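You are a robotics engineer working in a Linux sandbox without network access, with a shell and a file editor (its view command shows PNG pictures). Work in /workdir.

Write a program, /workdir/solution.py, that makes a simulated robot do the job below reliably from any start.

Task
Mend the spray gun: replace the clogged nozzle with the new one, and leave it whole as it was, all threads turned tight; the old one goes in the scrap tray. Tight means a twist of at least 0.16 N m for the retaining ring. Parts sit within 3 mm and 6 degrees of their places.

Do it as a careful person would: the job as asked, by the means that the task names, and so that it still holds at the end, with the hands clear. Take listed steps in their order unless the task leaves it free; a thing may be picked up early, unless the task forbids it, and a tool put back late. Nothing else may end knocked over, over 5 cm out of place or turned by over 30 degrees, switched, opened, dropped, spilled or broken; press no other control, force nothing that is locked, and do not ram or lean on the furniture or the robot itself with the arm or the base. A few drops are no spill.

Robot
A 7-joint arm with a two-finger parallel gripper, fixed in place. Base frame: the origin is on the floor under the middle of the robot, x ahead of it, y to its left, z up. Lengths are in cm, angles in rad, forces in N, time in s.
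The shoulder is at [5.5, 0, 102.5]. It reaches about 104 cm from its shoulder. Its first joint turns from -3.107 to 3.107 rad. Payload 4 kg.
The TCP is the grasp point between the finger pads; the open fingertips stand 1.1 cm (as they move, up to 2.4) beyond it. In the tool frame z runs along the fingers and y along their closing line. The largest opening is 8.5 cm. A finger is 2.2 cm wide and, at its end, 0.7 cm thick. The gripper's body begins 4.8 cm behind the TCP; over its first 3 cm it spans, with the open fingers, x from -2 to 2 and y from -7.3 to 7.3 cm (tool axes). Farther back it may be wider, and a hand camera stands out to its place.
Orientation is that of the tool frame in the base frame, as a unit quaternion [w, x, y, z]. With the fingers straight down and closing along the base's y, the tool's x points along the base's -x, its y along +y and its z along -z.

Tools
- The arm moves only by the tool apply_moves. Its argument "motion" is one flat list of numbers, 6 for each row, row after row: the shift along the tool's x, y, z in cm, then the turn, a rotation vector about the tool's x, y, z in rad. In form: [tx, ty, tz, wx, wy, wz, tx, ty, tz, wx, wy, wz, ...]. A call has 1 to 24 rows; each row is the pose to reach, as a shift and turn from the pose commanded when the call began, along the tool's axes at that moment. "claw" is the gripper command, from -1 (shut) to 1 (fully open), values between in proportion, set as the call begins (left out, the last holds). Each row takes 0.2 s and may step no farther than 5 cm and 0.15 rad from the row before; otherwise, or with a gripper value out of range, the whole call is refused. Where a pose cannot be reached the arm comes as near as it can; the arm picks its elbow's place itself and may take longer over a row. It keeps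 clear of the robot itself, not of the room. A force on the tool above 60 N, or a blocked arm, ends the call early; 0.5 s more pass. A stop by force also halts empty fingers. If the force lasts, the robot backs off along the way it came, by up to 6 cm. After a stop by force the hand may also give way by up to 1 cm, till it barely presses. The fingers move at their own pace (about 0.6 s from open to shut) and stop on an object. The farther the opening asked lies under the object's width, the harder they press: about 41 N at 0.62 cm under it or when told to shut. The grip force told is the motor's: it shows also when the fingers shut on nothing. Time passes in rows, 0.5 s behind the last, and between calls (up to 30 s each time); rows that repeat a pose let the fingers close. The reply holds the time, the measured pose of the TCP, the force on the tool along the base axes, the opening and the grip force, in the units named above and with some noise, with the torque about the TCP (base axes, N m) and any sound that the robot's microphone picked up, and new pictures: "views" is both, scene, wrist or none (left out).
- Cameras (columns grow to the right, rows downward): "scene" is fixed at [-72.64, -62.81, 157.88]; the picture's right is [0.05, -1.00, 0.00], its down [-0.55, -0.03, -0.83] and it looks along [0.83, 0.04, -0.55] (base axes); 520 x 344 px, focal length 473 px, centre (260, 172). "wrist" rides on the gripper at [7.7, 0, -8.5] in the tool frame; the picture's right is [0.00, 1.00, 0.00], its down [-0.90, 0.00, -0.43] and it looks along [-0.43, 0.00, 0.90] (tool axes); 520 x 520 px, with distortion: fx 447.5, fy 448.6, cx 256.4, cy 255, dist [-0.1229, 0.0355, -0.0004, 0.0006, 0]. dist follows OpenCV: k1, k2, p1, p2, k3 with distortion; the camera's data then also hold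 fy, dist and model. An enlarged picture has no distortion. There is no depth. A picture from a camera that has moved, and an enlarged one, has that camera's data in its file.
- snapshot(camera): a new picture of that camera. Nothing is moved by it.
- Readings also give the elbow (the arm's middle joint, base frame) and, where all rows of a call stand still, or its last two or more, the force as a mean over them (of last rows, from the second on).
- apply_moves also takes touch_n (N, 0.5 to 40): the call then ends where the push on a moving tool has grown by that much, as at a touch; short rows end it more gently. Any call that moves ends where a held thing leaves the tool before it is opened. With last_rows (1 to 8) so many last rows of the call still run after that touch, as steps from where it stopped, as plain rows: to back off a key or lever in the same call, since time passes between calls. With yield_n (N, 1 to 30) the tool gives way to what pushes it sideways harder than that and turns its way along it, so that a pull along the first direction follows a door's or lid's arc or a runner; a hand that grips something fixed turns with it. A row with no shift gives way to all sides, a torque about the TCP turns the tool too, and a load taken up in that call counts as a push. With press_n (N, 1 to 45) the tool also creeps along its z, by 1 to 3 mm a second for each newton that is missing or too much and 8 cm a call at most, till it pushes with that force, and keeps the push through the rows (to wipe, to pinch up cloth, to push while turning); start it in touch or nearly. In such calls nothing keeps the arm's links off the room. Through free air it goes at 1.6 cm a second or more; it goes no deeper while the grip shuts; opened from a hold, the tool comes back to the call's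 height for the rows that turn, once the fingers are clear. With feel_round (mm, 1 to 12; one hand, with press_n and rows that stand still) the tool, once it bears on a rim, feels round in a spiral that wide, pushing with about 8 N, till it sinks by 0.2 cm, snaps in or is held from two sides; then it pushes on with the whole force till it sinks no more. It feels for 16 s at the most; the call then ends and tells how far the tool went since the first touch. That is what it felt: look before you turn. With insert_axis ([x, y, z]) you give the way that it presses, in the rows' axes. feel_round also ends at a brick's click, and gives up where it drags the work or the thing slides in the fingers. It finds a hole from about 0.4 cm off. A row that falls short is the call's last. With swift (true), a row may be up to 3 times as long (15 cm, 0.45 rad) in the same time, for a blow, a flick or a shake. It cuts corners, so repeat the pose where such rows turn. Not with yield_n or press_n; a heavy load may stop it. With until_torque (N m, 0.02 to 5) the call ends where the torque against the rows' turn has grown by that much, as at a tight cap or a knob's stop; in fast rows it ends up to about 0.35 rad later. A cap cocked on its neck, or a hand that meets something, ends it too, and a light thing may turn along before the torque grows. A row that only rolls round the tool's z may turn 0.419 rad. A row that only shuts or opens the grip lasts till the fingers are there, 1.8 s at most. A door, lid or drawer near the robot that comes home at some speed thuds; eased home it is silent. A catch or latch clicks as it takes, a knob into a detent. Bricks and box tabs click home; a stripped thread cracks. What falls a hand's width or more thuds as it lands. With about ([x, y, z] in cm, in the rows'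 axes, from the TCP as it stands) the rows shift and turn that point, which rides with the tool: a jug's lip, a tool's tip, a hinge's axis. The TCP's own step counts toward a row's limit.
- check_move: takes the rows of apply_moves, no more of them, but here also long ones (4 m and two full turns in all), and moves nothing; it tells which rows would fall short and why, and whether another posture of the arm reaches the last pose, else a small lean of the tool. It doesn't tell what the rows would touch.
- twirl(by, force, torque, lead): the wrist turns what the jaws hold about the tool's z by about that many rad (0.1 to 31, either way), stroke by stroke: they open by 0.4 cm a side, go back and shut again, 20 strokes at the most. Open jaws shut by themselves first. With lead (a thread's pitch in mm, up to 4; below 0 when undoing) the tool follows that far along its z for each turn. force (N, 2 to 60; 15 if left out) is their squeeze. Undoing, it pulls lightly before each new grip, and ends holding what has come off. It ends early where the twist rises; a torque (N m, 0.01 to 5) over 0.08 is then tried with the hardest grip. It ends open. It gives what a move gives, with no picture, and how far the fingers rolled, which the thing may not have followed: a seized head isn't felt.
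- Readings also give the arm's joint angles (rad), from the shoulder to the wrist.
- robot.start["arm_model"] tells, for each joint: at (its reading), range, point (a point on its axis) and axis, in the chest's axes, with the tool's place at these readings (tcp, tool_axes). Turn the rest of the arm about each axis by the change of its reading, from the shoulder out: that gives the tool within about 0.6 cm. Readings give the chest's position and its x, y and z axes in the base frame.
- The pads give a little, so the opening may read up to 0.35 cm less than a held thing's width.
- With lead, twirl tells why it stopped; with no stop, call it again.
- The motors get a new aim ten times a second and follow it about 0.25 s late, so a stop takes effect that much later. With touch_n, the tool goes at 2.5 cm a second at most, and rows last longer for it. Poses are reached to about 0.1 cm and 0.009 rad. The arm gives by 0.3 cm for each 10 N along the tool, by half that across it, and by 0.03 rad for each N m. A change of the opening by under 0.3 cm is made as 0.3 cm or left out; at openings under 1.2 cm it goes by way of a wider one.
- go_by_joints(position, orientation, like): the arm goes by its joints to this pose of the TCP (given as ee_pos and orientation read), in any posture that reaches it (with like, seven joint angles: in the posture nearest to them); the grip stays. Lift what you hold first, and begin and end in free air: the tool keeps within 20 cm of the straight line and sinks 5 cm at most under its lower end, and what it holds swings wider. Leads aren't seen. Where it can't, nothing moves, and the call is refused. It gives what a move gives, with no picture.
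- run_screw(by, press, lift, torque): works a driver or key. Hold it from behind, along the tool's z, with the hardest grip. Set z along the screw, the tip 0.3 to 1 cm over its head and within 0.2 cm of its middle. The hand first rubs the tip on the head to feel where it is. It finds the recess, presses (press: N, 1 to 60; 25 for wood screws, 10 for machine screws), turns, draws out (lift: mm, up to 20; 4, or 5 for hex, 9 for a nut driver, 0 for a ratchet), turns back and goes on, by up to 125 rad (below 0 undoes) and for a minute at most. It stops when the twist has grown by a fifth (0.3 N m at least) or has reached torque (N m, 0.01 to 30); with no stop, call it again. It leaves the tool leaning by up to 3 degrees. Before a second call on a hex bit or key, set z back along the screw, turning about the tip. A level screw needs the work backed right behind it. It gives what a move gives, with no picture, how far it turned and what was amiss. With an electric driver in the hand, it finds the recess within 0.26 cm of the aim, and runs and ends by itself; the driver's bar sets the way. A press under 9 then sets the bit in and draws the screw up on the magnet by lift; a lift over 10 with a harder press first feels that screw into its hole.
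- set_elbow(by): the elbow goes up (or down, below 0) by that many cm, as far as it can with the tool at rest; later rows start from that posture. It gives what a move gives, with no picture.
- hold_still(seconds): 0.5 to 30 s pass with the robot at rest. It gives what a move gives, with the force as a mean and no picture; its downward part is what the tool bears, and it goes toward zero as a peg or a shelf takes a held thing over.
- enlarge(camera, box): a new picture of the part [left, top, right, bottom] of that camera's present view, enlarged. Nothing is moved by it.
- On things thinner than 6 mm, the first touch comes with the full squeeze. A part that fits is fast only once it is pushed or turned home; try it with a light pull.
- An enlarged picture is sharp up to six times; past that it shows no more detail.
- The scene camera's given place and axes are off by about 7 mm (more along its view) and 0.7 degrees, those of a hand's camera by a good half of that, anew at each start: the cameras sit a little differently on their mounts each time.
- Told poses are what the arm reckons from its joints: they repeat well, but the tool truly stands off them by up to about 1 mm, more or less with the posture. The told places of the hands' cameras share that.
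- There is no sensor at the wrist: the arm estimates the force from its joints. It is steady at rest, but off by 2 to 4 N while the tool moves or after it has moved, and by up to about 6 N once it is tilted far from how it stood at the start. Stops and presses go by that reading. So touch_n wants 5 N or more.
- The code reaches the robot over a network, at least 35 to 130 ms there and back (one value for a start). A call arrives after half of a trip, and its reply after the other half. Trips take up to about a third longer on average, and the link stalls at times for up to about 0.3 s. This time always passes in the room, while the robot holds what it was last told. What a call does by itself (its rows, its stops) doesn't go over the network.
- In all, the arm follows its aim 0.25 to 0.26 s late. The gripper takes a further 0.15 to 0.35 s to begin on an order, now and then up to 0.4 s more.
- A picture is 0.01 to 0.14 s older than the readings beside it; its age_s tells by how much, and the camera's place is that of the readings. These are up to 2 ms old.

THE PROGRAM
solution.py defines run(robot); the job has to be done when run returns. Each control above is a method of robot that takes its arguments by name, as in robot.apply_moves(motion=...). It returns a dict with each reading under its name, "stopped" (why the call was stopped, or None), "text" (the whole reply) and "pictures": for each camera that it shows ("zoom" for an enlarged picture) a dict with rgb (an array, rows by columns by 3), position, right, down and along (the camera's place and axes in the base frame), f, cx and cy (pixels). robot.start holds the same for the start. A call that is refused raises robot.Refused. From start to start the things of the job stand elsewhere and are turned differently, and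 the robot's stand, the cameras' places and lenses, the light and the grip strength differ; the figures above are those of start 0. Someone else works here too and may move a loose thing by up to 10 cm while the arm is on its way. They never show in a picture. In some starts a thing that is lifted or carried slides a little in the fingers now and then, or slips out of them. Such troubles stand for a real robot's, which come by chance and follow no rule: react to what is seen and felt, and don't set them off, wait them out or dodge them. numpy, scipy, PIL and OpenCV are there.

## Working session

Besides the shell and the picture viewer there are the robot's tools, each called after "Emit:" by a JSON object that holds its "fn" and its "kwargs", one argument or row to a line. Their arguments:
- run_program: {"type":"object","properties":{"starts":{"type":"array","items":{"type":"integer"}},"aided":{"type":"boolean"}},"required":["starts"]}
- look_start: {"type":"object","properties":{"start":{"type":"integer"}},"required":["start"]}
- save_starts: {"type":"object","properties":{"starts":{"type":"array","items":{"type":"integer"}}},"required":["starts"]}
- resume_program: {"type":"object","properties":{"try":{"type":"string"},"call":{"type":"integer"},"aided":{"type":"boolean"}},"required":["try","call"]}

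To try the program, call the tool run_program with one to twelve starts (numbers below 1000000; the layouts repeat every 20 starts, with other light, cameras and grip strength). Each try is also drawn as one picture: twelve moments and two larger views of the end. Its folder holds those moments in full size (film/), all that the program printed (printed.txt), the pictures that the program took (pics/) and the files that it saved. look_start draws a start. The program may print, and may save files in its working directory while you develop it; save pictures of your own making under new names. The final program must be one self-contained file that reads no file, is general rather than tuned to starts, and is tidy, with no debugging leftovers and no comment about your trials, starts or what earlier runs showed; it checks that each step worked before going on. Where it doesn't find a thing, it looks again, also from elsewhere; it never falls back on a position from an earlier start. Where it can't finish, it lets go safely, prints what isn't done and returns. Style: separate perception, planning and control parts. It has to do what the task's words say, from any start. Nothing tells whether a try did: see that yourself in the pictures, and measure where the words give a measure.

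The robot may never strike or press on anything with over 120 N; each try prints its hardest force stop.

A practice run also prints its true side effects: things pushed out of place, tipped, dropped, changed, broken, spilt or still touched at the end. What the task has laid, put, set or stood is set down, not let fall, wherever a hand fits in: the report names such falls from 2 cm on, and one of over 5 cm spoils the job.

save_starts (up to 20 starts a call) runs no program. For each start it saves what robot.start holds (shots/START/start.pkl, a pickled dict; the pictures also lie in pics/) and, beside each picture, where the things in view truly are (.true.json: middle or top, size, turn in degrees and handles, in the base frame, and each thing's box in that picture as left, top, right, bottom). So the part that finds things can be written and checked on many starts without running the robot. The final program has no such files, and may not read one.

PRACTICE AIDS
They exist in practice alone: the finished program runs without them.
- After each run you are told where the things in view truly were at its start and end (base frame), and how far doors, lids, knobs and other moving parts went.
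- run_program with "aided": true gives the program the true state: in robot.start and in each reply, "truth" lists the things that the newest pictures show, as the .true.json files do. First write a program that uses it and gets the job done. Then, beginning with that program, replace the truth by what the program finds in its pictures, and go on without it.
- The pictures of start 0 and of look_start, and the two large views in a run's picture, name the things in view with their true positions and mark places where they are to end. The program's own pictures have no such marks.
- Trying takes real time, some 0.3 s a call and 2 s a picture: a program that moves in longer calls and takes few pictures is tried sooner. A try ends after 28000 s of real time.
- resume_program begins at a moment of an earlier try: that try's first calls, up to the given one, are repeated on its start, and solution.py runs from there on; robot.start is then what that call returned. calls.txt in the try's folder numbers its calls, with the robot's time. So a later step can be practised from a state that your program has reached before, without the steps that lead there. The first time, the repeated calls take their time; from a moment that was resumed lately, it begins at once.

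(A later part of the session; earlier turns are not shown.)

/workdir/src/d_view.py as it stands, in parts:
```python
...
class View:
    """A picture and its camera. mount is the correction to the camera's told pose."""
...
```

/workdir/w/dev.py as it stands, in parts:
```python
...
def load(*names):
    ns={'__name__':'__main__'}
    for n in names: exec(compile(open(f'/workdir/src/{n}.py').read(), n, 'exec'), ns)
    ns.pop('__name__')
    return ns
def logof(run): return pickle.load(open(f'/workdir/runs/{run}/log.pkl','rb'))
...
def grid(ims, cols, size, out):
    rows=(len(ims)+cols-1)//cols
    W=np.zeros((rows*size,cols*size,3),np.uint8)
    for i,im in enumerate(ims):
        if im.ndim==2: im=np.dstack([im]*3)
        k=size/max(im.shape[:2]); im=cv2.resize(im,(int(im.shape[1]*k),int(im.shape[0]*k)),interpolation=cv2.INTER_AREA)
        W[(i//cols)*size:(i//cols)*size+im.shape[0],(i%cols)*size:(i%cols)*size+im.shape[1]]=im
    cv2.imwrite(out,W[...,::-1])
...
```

```bash
cd /workdir; cat w/dev.py w/base.py w/log.py w/t2.py w/t4.py w/mont.py; cat solution.py; nproc; free -g
```

```text
import sys, pickle, glob, numpy as np, cv2
sys.path.insert(0,'/workdir/w')
def load(*names):
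    ns={'__name__':'__main__'}
    for n in names: exec(compile(open(f'/workdir/src/{n}.py').read(), n, 'exec'), ns)
    ns.pop('__name__')
    return ns
def logof(run): return pickle.load(open(f'/workdir/runs/{run}/log.pkl','rb'))
def truth(rep,name):
    for t in rep.get('truth',[]):
        if t['name']==name and 'centre' in t: return t
def grid(ims, cols, size, out):
    rows=(len(ims)+cols-1)//cols
    W=np.zeros((rows*size,cols*size,3),np.uint8)
    for i,im in enumerate(ims):
        if im.ndim==2: im=np.dstack([im]*3)
        k=size/max(im.shape[:2]); im=cv2.resize(im,(int(im.shape[1]*k),int(im.shape[0]*k)),interpolation=cv2.INTER_AREA)
        W[(i//cols)*size:(i//cols)*size+im.shape[0],(i%cols)*size:(i%cols)*size+im.shape[1]]=im
    cv2.imwrite(out,W[...,::-1])
def dots(im, uv, col=(255,255,0), r=1):
    for u,v in uv:
        if np.isfinite(u) and abs(u)<5000 and abs(v)<5000: cv2.circle(im,(int(round(u*8)),int(round(v*8))),int(r*8),col,-1,cv2.LINE_AA,3)
    return im

import json
def pic(run,name):
    d=json.load(open(f'/workdir/runs/{run}/pics/{name}.json')); d={k:np.array(v) if isinstance(v,list) else v for k,v in d.items()}
    d['rgb']=cv2.imread(f'/workdir/runs/{run}/pics/{name}.png')[...,::-1].copy(); return d
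np.set_printoptions(suppress=True,linewidth=200)
import numpy as np, cv2
from scipy.spatial.transform import Rotation as Rot

def rot_of(q):
    return Rot.from_quat([q[1], q[2], q[3], q[0]]).as_matrix()

def down(yaw, tilt=0.0):
    """Fingers down, tool x (camera side) pointing to yaw; tilt turns about tool y."""
    c, s = np.cos(yaw), np.sin(yaw)
    R = np.array([[c, s, 0], [s, -c, 0], [0, 0, -1.0]])
    return R @ Rot.from_rotvec([0, tilt, 0]).as_matrix()

class Arm:
    def __init__(s, robot):
        s.r = robot
        s.last = robot.start
        s.p = np.array(robot.start['ee_pos'], float)
        s.R = rot_of(robot.start['orientation'])
    def sync(s):
        s.p = np.array(s.last['ee_pos'], float)
        s.R = rot_of(s.last['orientation'])
    def go(s, p=None, R=None, step=4.0, astep=0.14, hold=0, **kw):
        p = s.p if p is None else np.array(p, float)
        R = s.R if R is None else R
        while True:
            d = s.R.T @ (p - s.p)
            w = Rot.from_matrix(s.R.T @ R).as_rotvec()
            n = max(1, int(np.ceil(max(np.linalg.norm(d) / step, np.linalg.norm(w) / astep))))
            m = min(n, 24 - hold)
            rows = [np.r_[d, w] * (i + 1) / n for i in range(m)]
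            if m == n: rows += [rows[-1]] * hold
            s.last = s.r.apply_moves(motion=[float(x) for x in np.ravel(rows)], **kw)
            if s.last['stopped']:
                s.sync()
                return s.last
            s.p = s.p + s.R @ rows[-1][:3]
            s.R = s.R @ Rot.from_rotvec(rows[-1][3:]).as_matrix()
            if m == n: return s.last
def truth(rep, name):
    for t in rep['truth'] if isinstance(rep['truth'], list) else rep['truth']['things']:
        if t['name'] == name: return t
def project(pic, P):
    d = np.asarray(P, float) - pic['position']
    x, y, z = d @ pic['right'], d @ pic['down'], d @ pic['along']
    x, y = x / z, y / z
    if 'dist' in pic:
        k1, k2, p1, p2, k3 = pic['dist']
        r2 = x * x + y * y
        k = 1 + k1 * r2 + k2 * r2 * r2 + k3 * r2 ** 3
        x, y = x * k + 2 * p1 * x * y + p2 * (r2 + 2 * x * x), y * k + p1 * (r2 + 2 * y * y) + 2 * p2 * x * y
    return np.stack([pic['cx'] + pic['f'] * x, pic['cy'] + pic.get('fy', pic['f']) * y], -1)
def zoom(robot, pic, cam, P, half):
    u, v = project(pic, P)
    return robot.enlarge(camera=cam, box=[int(u - half), int(v - half), int(u + half), int(v + half)])
def claw(w): return float(np.clip(w/8.5*2-1,-1,1))
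def brief(tag, r):
    print(tag, '|', r['text'].split('joint angles')[0].replace('\n','; '), [l for l in r['text'].split('\n') if l.split(':')[0] not in ('time','ee_pos','orientation','ft_force','moment','grip_width','finger_force','elbow','chest position','chest axes')], r['stopped'])
def tr(r, names=('retaining ring','air cap','clogged nozzle','new nozzle')):
    for n in names:
        t = truth(r, n)
        if t: print('    ', n, t['centre'], t['yaw'], t['tilt'])
def b(tag, r):
    f = r.get('mean force', r['ft_force'])
    print(f"{tag:10s} t={r['time']:.1f} p={r['ee_pos']} F={f} M={r['moment']} w={r['grip_width']} ff={r['finger_force']} q7={r['joint angles'][6]} q3={r['joint angles'][2]}", r['stopped'] or '', [(k,r[k]) for k in r if k not in ('stopped', 'text', 'time', 'ee_pos', 'orientation', 'ft_force', 'mean force', 'moment', 'grip_width', 'finger_force', 'joint angles', 'elbow', 'chest position', 'chest axes','truth','pictures',"joints allow a turn about the tool's z of")])
def roll(a, ang, dz=0, step=0.4, hold=0, **kw):
    """ang>0: clockwise from above. dz along tool z"""
    n = int(np.ceil(abs(ang)/step))
    rows = [[0,0,dz*(i+1)/n,0,0,ang*(i+1)/n] for i in range(n)]
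    rows += [rows[-1]]*hold
    a.last = a.r.apply_moves(motion=[float(x) for x in np.ravel(rows)], **kw)
    if a.last['stopped']: a.sync()
    else:
        a.p = a.p + a.R@np.array([0,0,dz]); a.R = a.R@Rot.from_rotvec([0,0,ang]).as_matrix()
    return a.last

class Logged:
    def __init__(s, robot):
        s._r = robot; s.start = robot.start; s.Refused = robot.Refused; s.log = [('start', {}, robot.start)]; s.tag=''
    def __getattr__(s, name):
        f = getattr(s._r, name)
        def g(**kw):
            r = f(**kw); s.log.append((name, dict(kw, tag=s.tag), r)); return r
        return g
    def dump(s):
        import pickle
        pickle.dump(s.log, open('log.pkl', 'wb'))
from dev import *
import time
globals().update(load('a_head','b_shape','d_view'))
names='ring_r ring_top_r ring_ch ring_in cap_r cap_top_r cap_z cap_ch hole root tip outer half high'.split()
d0=np.array([2.2,2.0,0.2,1.35,1.28,1.1,3.6,0.2,0.21,0.65,1.0,1.22,0.4,4.6])
def GUN(d):
    rr,rt,rc,ri,cr,ct,cz,cc,ho,root,tip,outer,half,high=d
    H=1.7
    return Shape([(rr,0.1),(rr,H-rc),(rt,H),(cr,H+1e-3),(cr,cz-cc),(ct,cz)],[(rt,H),(ri,H),(ct,cz),(ho,cz)],horn=(root,tip,outer,half,cz,high))
def mount(x): return Pose(x[:3], turn(x[3:6]))
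if __name__=='__main__':
  ims=[]; res={}
  for s in [0,1,2,3,4,7,10,13,17,19]:
    L=logof(f'010_start{s}')
    g=np.array(truth(L[0][2],'retaining ring')['centre']); g[2]=81.6
    views=[View(r['pictures']['zoom']) for n,k,r in L if n=='enlarge' and k['tag']=='cal']
    shape=GUN(d0); t0=time.time()
    P=upright(g,np.radians(45))
    sh=[best_shift(v,shape,P,1.0) for v in views]
    c=P.apply([0,0,2.5]); tg=[v.pixels(c)+q[1] for v,q in zip(views,sh)]
    def sight(x):
        for v in views: v.camera=v.told@mount(x)
        return [(v,shape,upright(g+x[6:9],np.radians(45)+x[9])) for v in views]
    spread=np.array([.3,.3,.3,.006,.006,.006,1,1,0.001,.1])
    x=least_squares(lambda x:np.concatenate([x/spread]+[(v.pixels(p.apply([0,0,2.5]))-t)/3 for (v,_,p),t in zip(sight(x),tg)]),np.zeros(10)).x
    x0=x.copy()
    x,q=fit_edges(lambda y:sight(y),x0,spread)
    print(s,np.round([q[0] for q in sh],2),np.round(x[:3],2),np.round(np.degrees(x[3:6]),2),np.round(x[6:9],3),round(np.degrees(x[9]),2),round(q,2),round(time.time()-t0,1))
    res[s]=x
    if s in (1,2):
        for v,sp,p in sight(x)[1:]: ims.append(dots(v.rgb.copy(),outline(v,sp,p)[1],r=0.8))
  pickle.dump(res,open('cal.pkl','wb'))
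  grid(ims,4,390,'m.png')
from dims import *
import t2
d=np.array([2.23,2.06,0.2,1.39,1.325,1.105,3.69,0.4,0.212,0.62,0.935,1.17,0.393,4.55])
cal=pickle.load(open('cal2.pkl','rb')); groups=[]
for s in cal:
    L=logof(f'010_start{s}')
    g=np.array(truth(L[0][2],'retaining ring')['centre']); g[2]=81.6
    for n,k,r in L:
        if n=='enlarge' and k['tag']=='cal':
            v=View(r['pictures']['zoom'],t2.mount(cal[s]))
            sight=lambda x,v=v,g=g:[(v,upright(g+x[:3],np.radians(45)+x[3]))]
            x,q=fit_edges(lambda x:[(v,t2.GUN(d),sight(x)[0][1])],cal[s][6:10],np.array([1,1,1,.1]))
            groups.append(dict(sight=sight,x=x,x0=x.copy(),spread=np.array([1,1,1,.1]),s=s,v=v))
sig=np.full(len(d),.2); sig[[0,1,2]]=1e-4
d=fit_dims(t2.GUN,d,sig,groups,[.06,.05,.04,.04])
print(dict(zip(t2.names,np.round(d,3).tolist())))
S=list(cal)
obs=[(S.index(g['s']),g['v'].told,g['v'].camera.inverse().apply(g['sight'](g['x'])[0][1].apply([0,0,1.7]))) for g in groups]
def res(y):
    k=y[0]; X=y[1:].reshape(-1,8); out=[(X[:,:6]/[.25,.25,.25,.005,.005,.005]).ravel()]
    for i,T,c in obs: out.append(((T@t2.mount(X[i])).apply(c*k)-[X[i,6],X[i,7],83.3])/0.04)
    return np.concatenate(out)
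y0=np.r_[1,np.concatenate([np.r_[cal[s][:6],[g for g in groups if g['s']==s][0]['sight'](np.zeros(4))[0][1].p[:2]] for s in S])]
o=least_squares(res,y0); y=o.x
print('scale',y[0], np.sqrt(np.linalg.inv(o.jac.T@o.jac)[0,0])); X=y[1:].reshape(-1,8)
print(np.round(np.c_[X[:,:3],np.degrees(X[:,3:6]),X[:,6:]],2)); print('mean',X[:,:3].mean(0))
r=res(y)[60:].reshape(-1,5,3)*0.04; print('rms',np.sqrt((r**2).mean((0,1))),abs(r).max()); print(np.round(r.mean(0),3))
print([round(support(g['v'],t2.GUN(d),g['sight'](g['x'])[0][1]),2) for g in groups])
print('yaw',np.round(np.degrees([g['x'][3] for g in groups]).reshape(-1,5),1))
pickle.dump({s:X[i] for i,s in enumerate(S)},open('cal3.pkl','wb'))
import sys
from PIL import Image, ImageDraw
def mont(files, out, cols=3, size=520):
    rows=(len(files)+cols-1)//cols
    W=Image.new('RGB',(size*cols,size*rows))
    d=ImageDraw.Draw(W)
    for i,f in enumerate(files):
        im=Image.open(f).convert('RGB')
        k=size/max(im.size)
        if abs(k-1)>1e-6: im=im.resize((int(im.width*k),int(im.height*k)),Image.LANCZOS)
        W.paste(im,((i%cols)*size,(i//cols)*size))
        d.text(((i%cols)*size+3,(i//cols)*size+3),'/'.join(f.split('/')[-3:]).replace('/pics',''),fill=(255,255,0))
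    W.save(out)
if __name__=='__main__':
    mont(sys.argv[4:], sys.argv[1], int(sys.argv[2]), int(sys.argv[3]))
import numpy as np, cv2
from scipy.spatial.transform import Rotation as Rot

def rot_of(q):
    return Rot.from_quat([q[1], q[2], q[3], q[0]]).as_matrix()

def down(yaw, tilt=0.0):
    """Fingers down, tool x (camera side) pointing to yaw; tilt turns about tool y."""
    c, s = np.cos(yaw), np.sin(yaw)
    R = np.array([[c, s, 0], [s, -c, 0], [0, 0, -1.0]])
    return R @ Rot.from_rotvec([0, tilt, 0]).as_matrix()

class Arm:
    def __init__(s, robot):
        s.r = robot
        s.last = robot.start
        s.p = np.array(robot.start['ee_pos'], float)
        s.R = rot_of(robot.start['orientation'])
    def sync(s):
        s.p = np.array(s.last['ee_pos'], float)
        s.R = rot_of(s.last['orientation'])
    def go(s, p=None, R=None, step=4.0, astep=0.14, hold=0, **kw):
        p = s.p if p is None else np.array(p, float)
        R = s.R if R is None else R
        while True:
            d = s.R.T @ (p - s.p)
            w = Rot.from_matrix(s.R.T @ R).as_rotvec()
            n = max(1, int(np.ceil(max(np.linalg.norm(d) / step, np.linalg.norm(w) / astep))))
            m = min(n, 24 - hold)
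            rows = [np.r_[d, w] * (i + 1) / n for i in range(m)]
            if m == n: rows += [rows[-1]] * hold
            s.last = s.r.apply_moves(motion=[float(x) for x in np.ravel(rows)], **kw)
            if s.last['stopped']:
                s.sync()
                return s.last
            s.p = s.p + s.R @ rows[-1][:3]
            s.R = s.R @ Rot.from_rotvec(rows[-1][3:]).as_matrix()
            if m == n: return s.last
def truth(rep, name):
    for t in rep['truth'] if isinstance(rep['truth'], list) else rep['truth']['things']:
        if t['name'] == name: return t
def project(pic, P):
    d = np.asarray(P, float) - pic['position']
    x, y, z = d @ pic['right'], d @ pic['down'], d @ pic['along']
    x, y = x / z, y / z
    if 'dist' in pic:
        k1, k2, p1, p2, k3 = pic['dist']
        r2 = x * x + y * y
        k = 1 + k1 * r2 + k2 * r2 * r2 + k3 * r2 ** 3
        x, y = x * k + 2 * p1 * x * y + p2 * (r2 + 2 * x * x), y * k + p1 * (r2 + 2 * y * y) + 2 * p2 * x * y
    return np.stack([pic['cx'] + pic['f'] * x, pic['cy'] + pic.get('fy', pic['f']) * y], -1)
def zoom(robot, pic, cam, P, half):
    u, v = project(pic, P)
    return robot.enlarge(camera=cam, box=[int(u - half), int(v - half), int(u + half), int(v + half)])
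def claw(w): return float(np.clip(w/8.5*2-1,-1,1))
def brief(tag, r):
    print(tag, '|', r['text'].split('joint angles')[0].replace('\n','; '), [l for l in r['text'].split('\n') if l.split(':')[0] not in ('time','ee_pos','orientation','ft_force','moment','grip_width','finger_force','elbow','chest position','chest axes')], r['stopped'])
def tr(r, names=('retaining ring','air cap','clogged nozzle','new nozzle')):
    for n in names:
        t = truth(r, n)
        if t: print('    ', n, t['centre'], t['yaw'], t['tilt'])
def b(tag, r):
    f = r.get('mean force', r['ft_force'])
    print(f"{tag:10s} t={r['time']:.1f} p={r['ee_pos']} F={f} M={r['moment']} w={r['grip_width']} ff={r['finger_force']} q7={r['joint angles'][6]} q3={r['joint angles'][2]}", r['stopped'] or '', [(k,r[k]) for k in r if k not in ('stopped', 'text', 'time', 'ee_pos', 'orientation', 'ft_force', 'mean force', 'moment', 'grip_width', 'finger_force', 'joint angles', 'elbow', 'chest position', 'chest axes','truth','pictures',"joints allow a turn about the tool's z of")])
def roll(a, ang, dz=0, step=0.4, hold=0, **kw):
    """ang>0: clockwise from above. dz along tool z"""
    n = int(np.ceil(abs(ang)/step))
    rows = [[0,0,dz*(i+1)/n,0,0,ang*(i+1)/n] for i in range(n)]
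    rows += [rows[-1]]*hold
    a.last = a.r.apply_moves(motion=[float(x) for x in np.ravel(rows)], **kw)
    if a.last['stopped']: a.sync()
    else:
        a.p = a.p + a.R@np.array([0,0,dz]); a.R = a.R@Rot.from_rotvec([0,0,ang]).as_matrix()
    return a.last

class Logged:
    def __init__(s, robot):
        s._r = robot; s.start = robot.start; s.Refused = robot.Refused; s.log = [('start', {}, robot.start)]; s.tag=''
    def __getattr__(s, name):
        f = getattr(s._r, name)
        def g(**kw):
            r = f(**kw); s.log.append((name, dict(kw, tag=s.tag), r)); return r
        return g
    def dump(s):
        import pickle
        pickle.dump(s.log, open('log.pkl', 'wb'))
CAM=np.array([7.7,0,-8.5])
def goto(a, p, h, t, **kw):
    # heading interpolated in steps so that it goes the long way if needed
    h0,t0=a.h,a.t; p0=a.p.copy()
    n=int(np.ceil(max(abs(h-h0)/2.5,1e-3)))
    for i in range(1,n+1):
        f=i/n
        r=a.go(p0+(np.array(p)-p0)*f, down(h0+(h-h0)*f, t0+(t-t0)*f), **(kw if i==n else {}))
    a.h,a.t=h,t
    return r
def run(robot):
    robot=Logged(robot)
    a = Arm(robot); a.h=np.pi; a.t=0
    g = np.array(truth(robot.start, 'retaining ring')['centre']); g[2]=0
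    n = np.array(truth(robot.start, 'new nozzle')['centre']); n[2]=0
    eu = np.array([1,1,0])/2**.5; ev = np.array([-1,1,0])/2**.5
    D=np.radians
    robot.tag='scenezoom'; zoom(robot, robot.start['pictures']['scene'], 'scene', g+[0,0,83], 30)
    for u in (14,0,-14):
        R=down(D(315),0.43); robot.tag='survey'
        r=goto(a, g+eu*u+ev*3+[0,0,113]-R@CAM, D(315),0.43, hold=1, views='wrist'); b('survey',r)
    robot.tag='hand'; r=robot.snapshot(camera='scene'); zoom(robot, r['pictures']['scene'], 'scene', g+[0,0,78], 100)
    robot.tag='cal'
    for h,z in ((300,97),(400,91),(315,88.5),(225,91),(160,88.5)):
        r=goto(a, g+[0,0,z], D(h),0, hold=1, views='wrist'); b('cal',r)
        zoom(robot, r['pictures']['wrist'], 'wrist', g+[0,0,83], 100)
        if h in (315,225):
            robot.tag='hand'; r=robot.snapshot(camera='scene'); zoom(robot, r['pictures']['scene'], 'scene', g+[0,0,98], 80); robot.tag='cal'
    r=goto(a, g+[0,0,94], D(160),0)
    robot.tag='noz'
    t=-0.2 if np.hypot(n[0]-6,n[1])>68 else 0
    for h,z in ((160,90),(200,90)):
        r=goto(a, n+ev*1+[0,0,z], D(h),t, hold=1, views='wrist'); b('noz',r)
        zoom(robot, r['pictures']['wrist'], 'wrist', n+[0,0,75.7], 50)
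    robot.dump()
2
               total        used        free      shared  buff/cache   available
Mem:               3           0           3           0           0           3
Swap:              0           0           0
```

```bash
cd /workdir; python3 w/mont.py w/m.png 3 520 runs/010_start2/pics/00[0-9]_*.png; ls runs/010_start2/pics | grep png; ls runs/008_start1/pics | grep png; cat shots/0/pics/*scene*.true.json | head -80
```

```text
000_scene.png
000_wrist.png
001_zoom.png
002_wrist.png
003_wrist.png
005_wrist.png
006_scene.png
007_zoom.png
008_wrist.png
009_zoom.png
010_wrist.png
012_zoom.png
013_wrist.png
014_zoom.png
015_scene.png
016_zoom.png
017_wrist.png
018_zoom.png
019_scene.png
020_zoom.png
021_wrist.png
022_zoom.png
024_wrist.png
026_zoom.png
027_wrist.png
028_zoom.png
105_zoom.png
107_wrist.png
108_zoom.png
109_wrist.png
111_wrist.png
112_zoom.png
115_wrist.png
116_zoom.png
117_wrist.png
120_wrist.png
121_zoom.png
129_wrist.png
131_wrist.png
140_wrist.png
141_wrist.png
146_wrist.png
151_wrist.png
156_wrist.png
161_wrist.png
166_wrist.png
{"time_s": 0.0, "things": [{"name": "new nozzle", "centre": [39.1, -49.7, 75.7], "size": [1.6, 1.6, 3.5], "yaw": 118.0, "tilt": 0, "foot_top_z": [74.0, 77.5], "box": [227, 188, 233, 198]}, {"name": "air cap", "centre": [30.4, -61.5, 84.4], "size": [3.4, 3.4, 3.6], "yaw": -135.0, "tilt": 0, "foot_top_z": [82.6, 86.2], "box": [265, 180, 275, 194]}, {"name": "retaining ring", "centre": [30.4, -61.5, 82.5], "size": [4.5, 4.5, 1.7], "yaw": -135.0, "tilt": 0, "foot_top_z": [81.6, 83.3], "box": [261, 187, 278, 200]}, {"name": "scrap tray", "top": [17.7, -74.2, 74.4], "size": [11.6, 8.6], "yaw": -135.0}]}
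```

View /workdir/w/m.png

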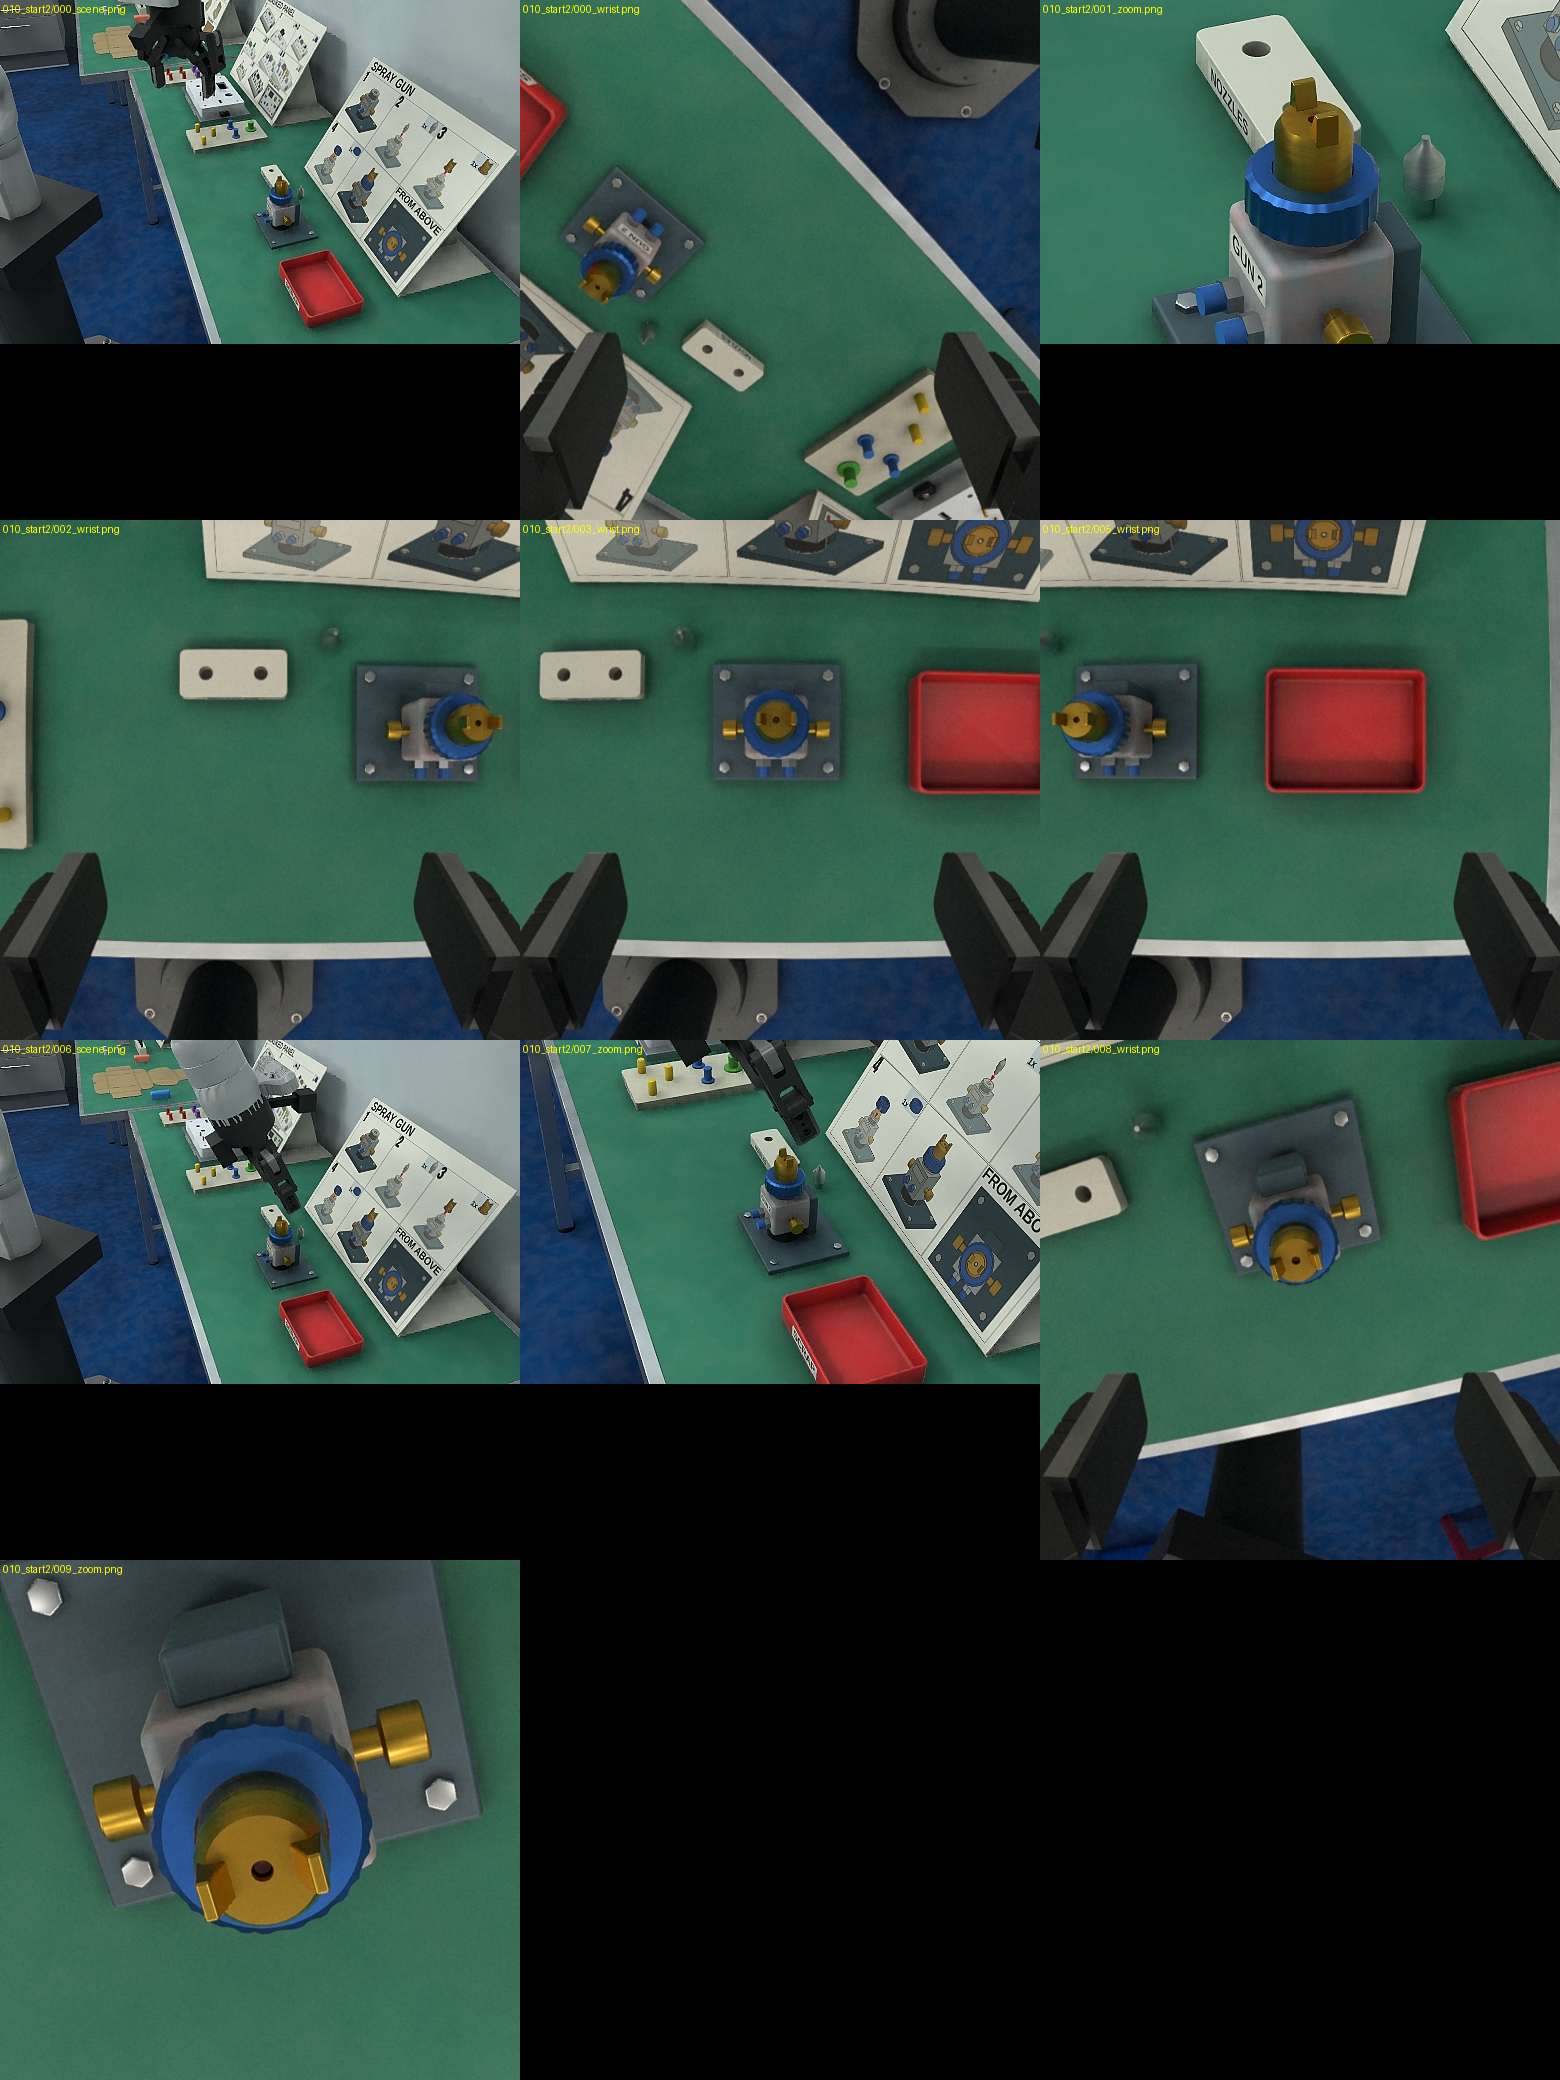

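```bash
cd /workdir; ls runs/006_start1/pics runs/007_start1/pics | grep png | tr '\n' ' '; python3 - <<'E'
import sys; sys.path.insert(0,'w')
from dev import *
L=logof('010_start2')
seen=set()
for n,k,r in L:
    for t in r.get('truth',[]):
        if t['name'] not in seen: seen.add(t['name']); print(t)
print(L[0][2].keys()); print(L[0][2]['arm_model'])
E
python3 w/mont.py w/m.png 4 390 runs/006_start1/pics/{050,057,068,076,079,082}_*.png runs/007_start1/pics/{091,100}_*.png runs/008_start1/pics/{105,112,116,121}_*.png
```

```text
046_scene.png 046_wrist.png 048_wrist.png 050_zoom.png 056_wrist.png 057_zoom.png 059_wrist.png 061_zoom.png 063_wrist.png 067_wrist.png 068_zoom.png 075_wrist.png 076_zoom.png 078_wrist.png 079_zoom.png 080_wrist.png 082_zoom.png 084_zoom.png 085_wrist.png 090_wrist.png 091_zoom.png 092_wrist.png 097_wrist.png 099_wrist.png 100_zoom.png 101_wrist.png 103_zoom.png {'name': 'new nozzle', 'centre': [34.4, -54.5, 75.7], 'size': [1.6, 1.6, 3.5], 'yaw': -167.0, 'tilt': 0, 'foot_top_z': [74.0, 77.5]}
{'name': 'air cap', 'centre': [23.3, -54.5, 84.4], 'size': [3.4, 3.4, 3.6], 'yaw': -135.0, 'tilt': 0, 'foot_top_z': [82.6, 86.2]}
{'name': 'retaining ring', 'centre': [23.3, -54.5, 82.5], 'size': [4.5, 4.5, 1.7], 'yaw': -135.0, 'tilt': 0, 'foot_top_z': [81.6, 83.3]}
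{'name': 'scrap tray', 'top': [10.6, -67.2, 74.4], 'size': [11.6, 8.6], 'yaw': -135.0}
{'name': 'masking cap', 'centre': [43.8, -24.1, 76.6], 'size': [1.3, 1.3, 2.4], 'yaw': -135.0, 'tilt': 0, 'foot_top_z': [75.4, 77.8]}
{'name': 'medium masking plug', 'centre': [50.8, -29.8, 76.1], 'size': [2.1, 2.1, 3.3], 'yaw': -135.0, 'tilt': 0, 'foot_top_z': [74.5, 77.8]}
{'name': 'leaflet', 'centre': [37.1, -72.4, 87.3], 'size': [42.0, 19.3, 26.5], 'yaw': -137.0, 'tilt': 0, 'foot_top_z': [74.0, 100.5]}
{'name': 'large masking plug', 'centre': [56.2, -31.5, 76.1], 'size': [3.1, 3.1, 3.3], 'yaw': -135.0, 'tilt': 0, 'foot_top_z': [74.5, 77.8]}
{'name': 'clogged nozzle', 'centre': [23.3, -54.5, 83.2], 'size': [1.6, 1.6, 3.5], 'yaw': -135.0, 'tilt': 0, 'foot_top_z': [81.5, 85.0]}
dict_keys(['stopped', 'text', 'time', 'ee_pos', 'orientation', 'ft_force', 'moment', 'grip_width', 'finger_force', 'joint angles', 'elbow', 'chest position', 'chest axes', 'truth', 'pictures', 'arm_model'])
{'at': [-1.36101, 0.25517, 0.01693, 1.51495, -0.00733, 1.37445, -1.76523], 'range': [[-3.05433, 3.05433], [-2.19911, 2.19911], [-3.05433, 3.05433], [0.03491, 2.53073], [-3.05433, 3.05433], [-2.04204, 2.04204], [-3.05433, 3.05433]], 'point': [[6.0, 0.0, -12.84], [5.47, -0.11, 0.0], [5.96, -5.44, 20.36], [7.69, -10.51, 40.71], [12.23, -30.44, 36.58], [14.23, -40.63, 34.49], [14.29, -40.57, 17.74]], 'axis': [[0.0, 0.0, 1.0], [0.9781, 0.2083, 0.0], [-0.0526, 0.2469, -0.9676], [0.9813, 0.1923, -0.0043], [-0.1877, 0.9621, 0.198], [0.9816, 0.1909, 0.0029], [-0.0023, -0.0034, 1.0]], 'slides': [False, False, False, False, False, False, False], 'tcp': [14.32, -40.52, 3.54], 'tool_axes': [[-1.0, 0.0024, -0.0023], [0.0024, 1.0, 0.0034], [0.0023, 0.0034, -1.0]]}
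```

View /workdir/w/m.png

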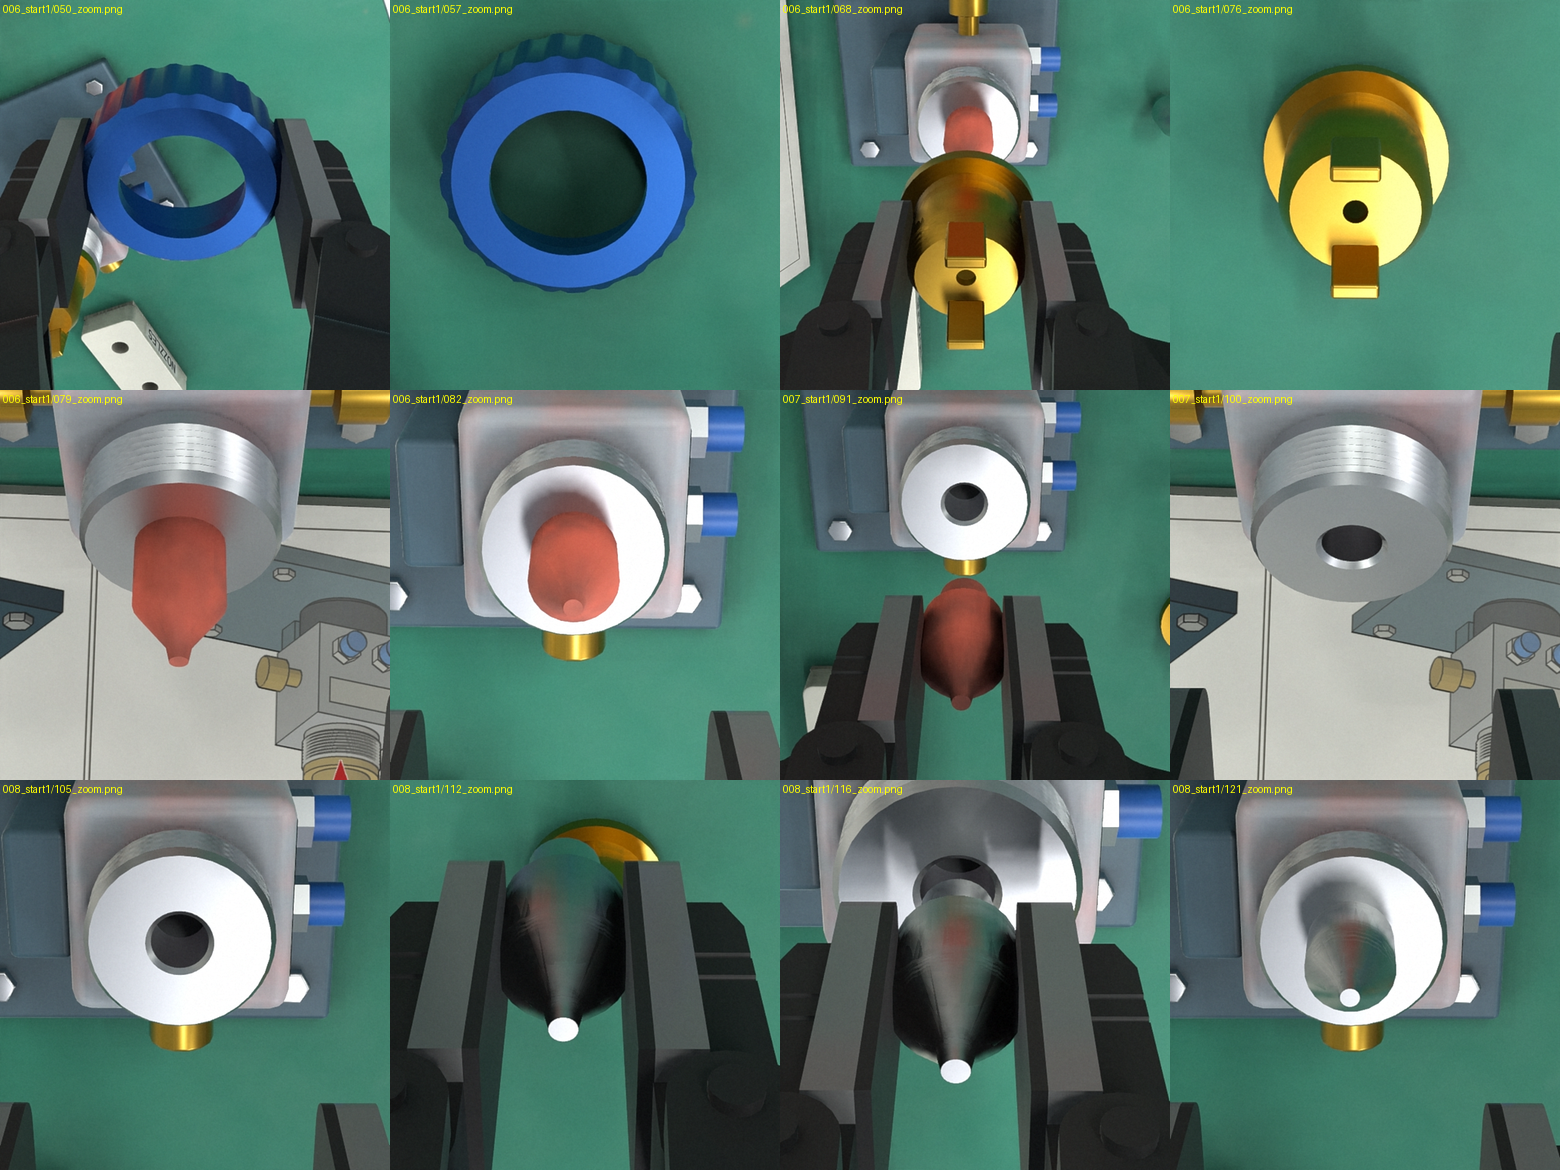

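```bash
cd /workdir; python3 - <<'E'
import sys; sys.path.insert(0,'w')
from dev import *
import json
globals().update(load('a_head','b_shape','d_view'))
ims=[]
for s in range(20):
    st=pickle.load(open(f'shots/{s}/start.pkl','rb'))
    T=json.load(open(glob.glob(f'shots/{s}/pics/*scene*.true.json')[0]))['things']
    v=View(st['pictures']['scene']); hsv=cv2.cvtColor(v.rgb,cv2.COLOR_RGB2HSV_FULL).astype(float)
    out=[]
    for t in T:
        if t['name'] in('air cap','retaining ring') and 'box' in t:
            l,tp,r,b=t['box']
            if t['name']=='retaining ring':
                c=((l+r)//2,(tp+b)//2); ims.append(cv2.resize(v.rgb[max(c[1]-24,0):c[1]+24,max(c[0]-24,0):c[0]+24],(240,240),interpolation=cv2.INTER_NEAREST))
    print(s,[t['name'] for t in T][:6], np.round(v.camera.p))
grid(ims,7,220,'w/m.png')
E
```

```text
0 ['new nozzle', 'air cap', 'retaining ring', 'scrap tray'] [-73. -63. 158.]
1 ['new nozzle', 'air cap', 'retaining ring', 'scrap tray', 'masking cap', 'masking cap'] [-46. -77. 134.]
2 ['new nozzle', 'air cap', 'retaining ring', 'scrap tray', 'scrap tray', 'masking cap'] [-42. -81. 135.]
3 ['new nozzle', 'air cap', 'retaining ring', 'scrap tray', 'scrap tray', 'leaflet'] [ 37.  11. 146.]
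4 ['new nozzle', 'air cap', 'retaining ring', 'scrap tray', 'medium masking plug', 'masking cap'] [-34. -53. 153.]
5 ['new nozzle', 'air cap', 'retaining ring', 'scrap tray', 'masking cap', 'leaflet'] [-35. -55. 143.]
6 ['new nozzle', 'air cap', 'retaining ring', 'scrap tray', 'leaflet', 'masking cap'] [-68. -49. 162.]
7 ['new nozzle', 'air cap', 'retaining ring', 'scrap tray', 'scrap tray'] [ 62.  21. 133.]
8 ['new nozzle', 'air cap', 'retaining ring', 'scrap tray'] [-37. -60. 151.]
9 ['new nozzle', 'air cap', 'retaining ring', 'scrap tray', 'masking cap', 'medium masking plug'] [-64. -61. 174.]
10 ['new nozzle', 'air cap', 'retaining ring', 'scrap tray', 'masking cap', 'masking cap'] [-43. -73. 145.]
11 ['new nozzle', 'air cap', 'retaining ring', 'scrap tray', 'scrap tray'] [ 28.  11. 148.]
12 ['new nozzle', 'air cap', 'retaining ring', 'scrap tray', 'masking cap', 'masking cap'] [-30. -54. 153.]
13 ['new nozzle', 'air cap', 'retaining ring', 'scrap tray', 'masking cap', 'masking cap'] [-60. -77. 172.]
14 ['new nozzle', 'air cap', 'retaining ring', 'scrap tray', 'masking cap', 'masking cap'] [ 39.  18. 142.]
15 ['new nozzle', 'air cap', 'retaining ring', 'clogged nozzle', 'scrap tray', 'leaflet'] [-48. -52. 135.]
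16 ['new nozzle', 'air cap', 'retaining ring', 'scrap tray', 'leaflet'] [ 31.  10. 152.]
17 ['new nozzle', 'air cap', 'retaining ring', 'scrap tray'] [ 39.   0. 153.]
18 ['new nozzle', 'air cap', 'retaining ring', 'scrap tray', 'masking cap', 'masking cap'] [-74. -57. 172.]
19 ['new nozzle', 'air cap', 'retaining ring', 'scrap tray', 'masking cap', 'masking cap'] [-31. -52. 154.]
```

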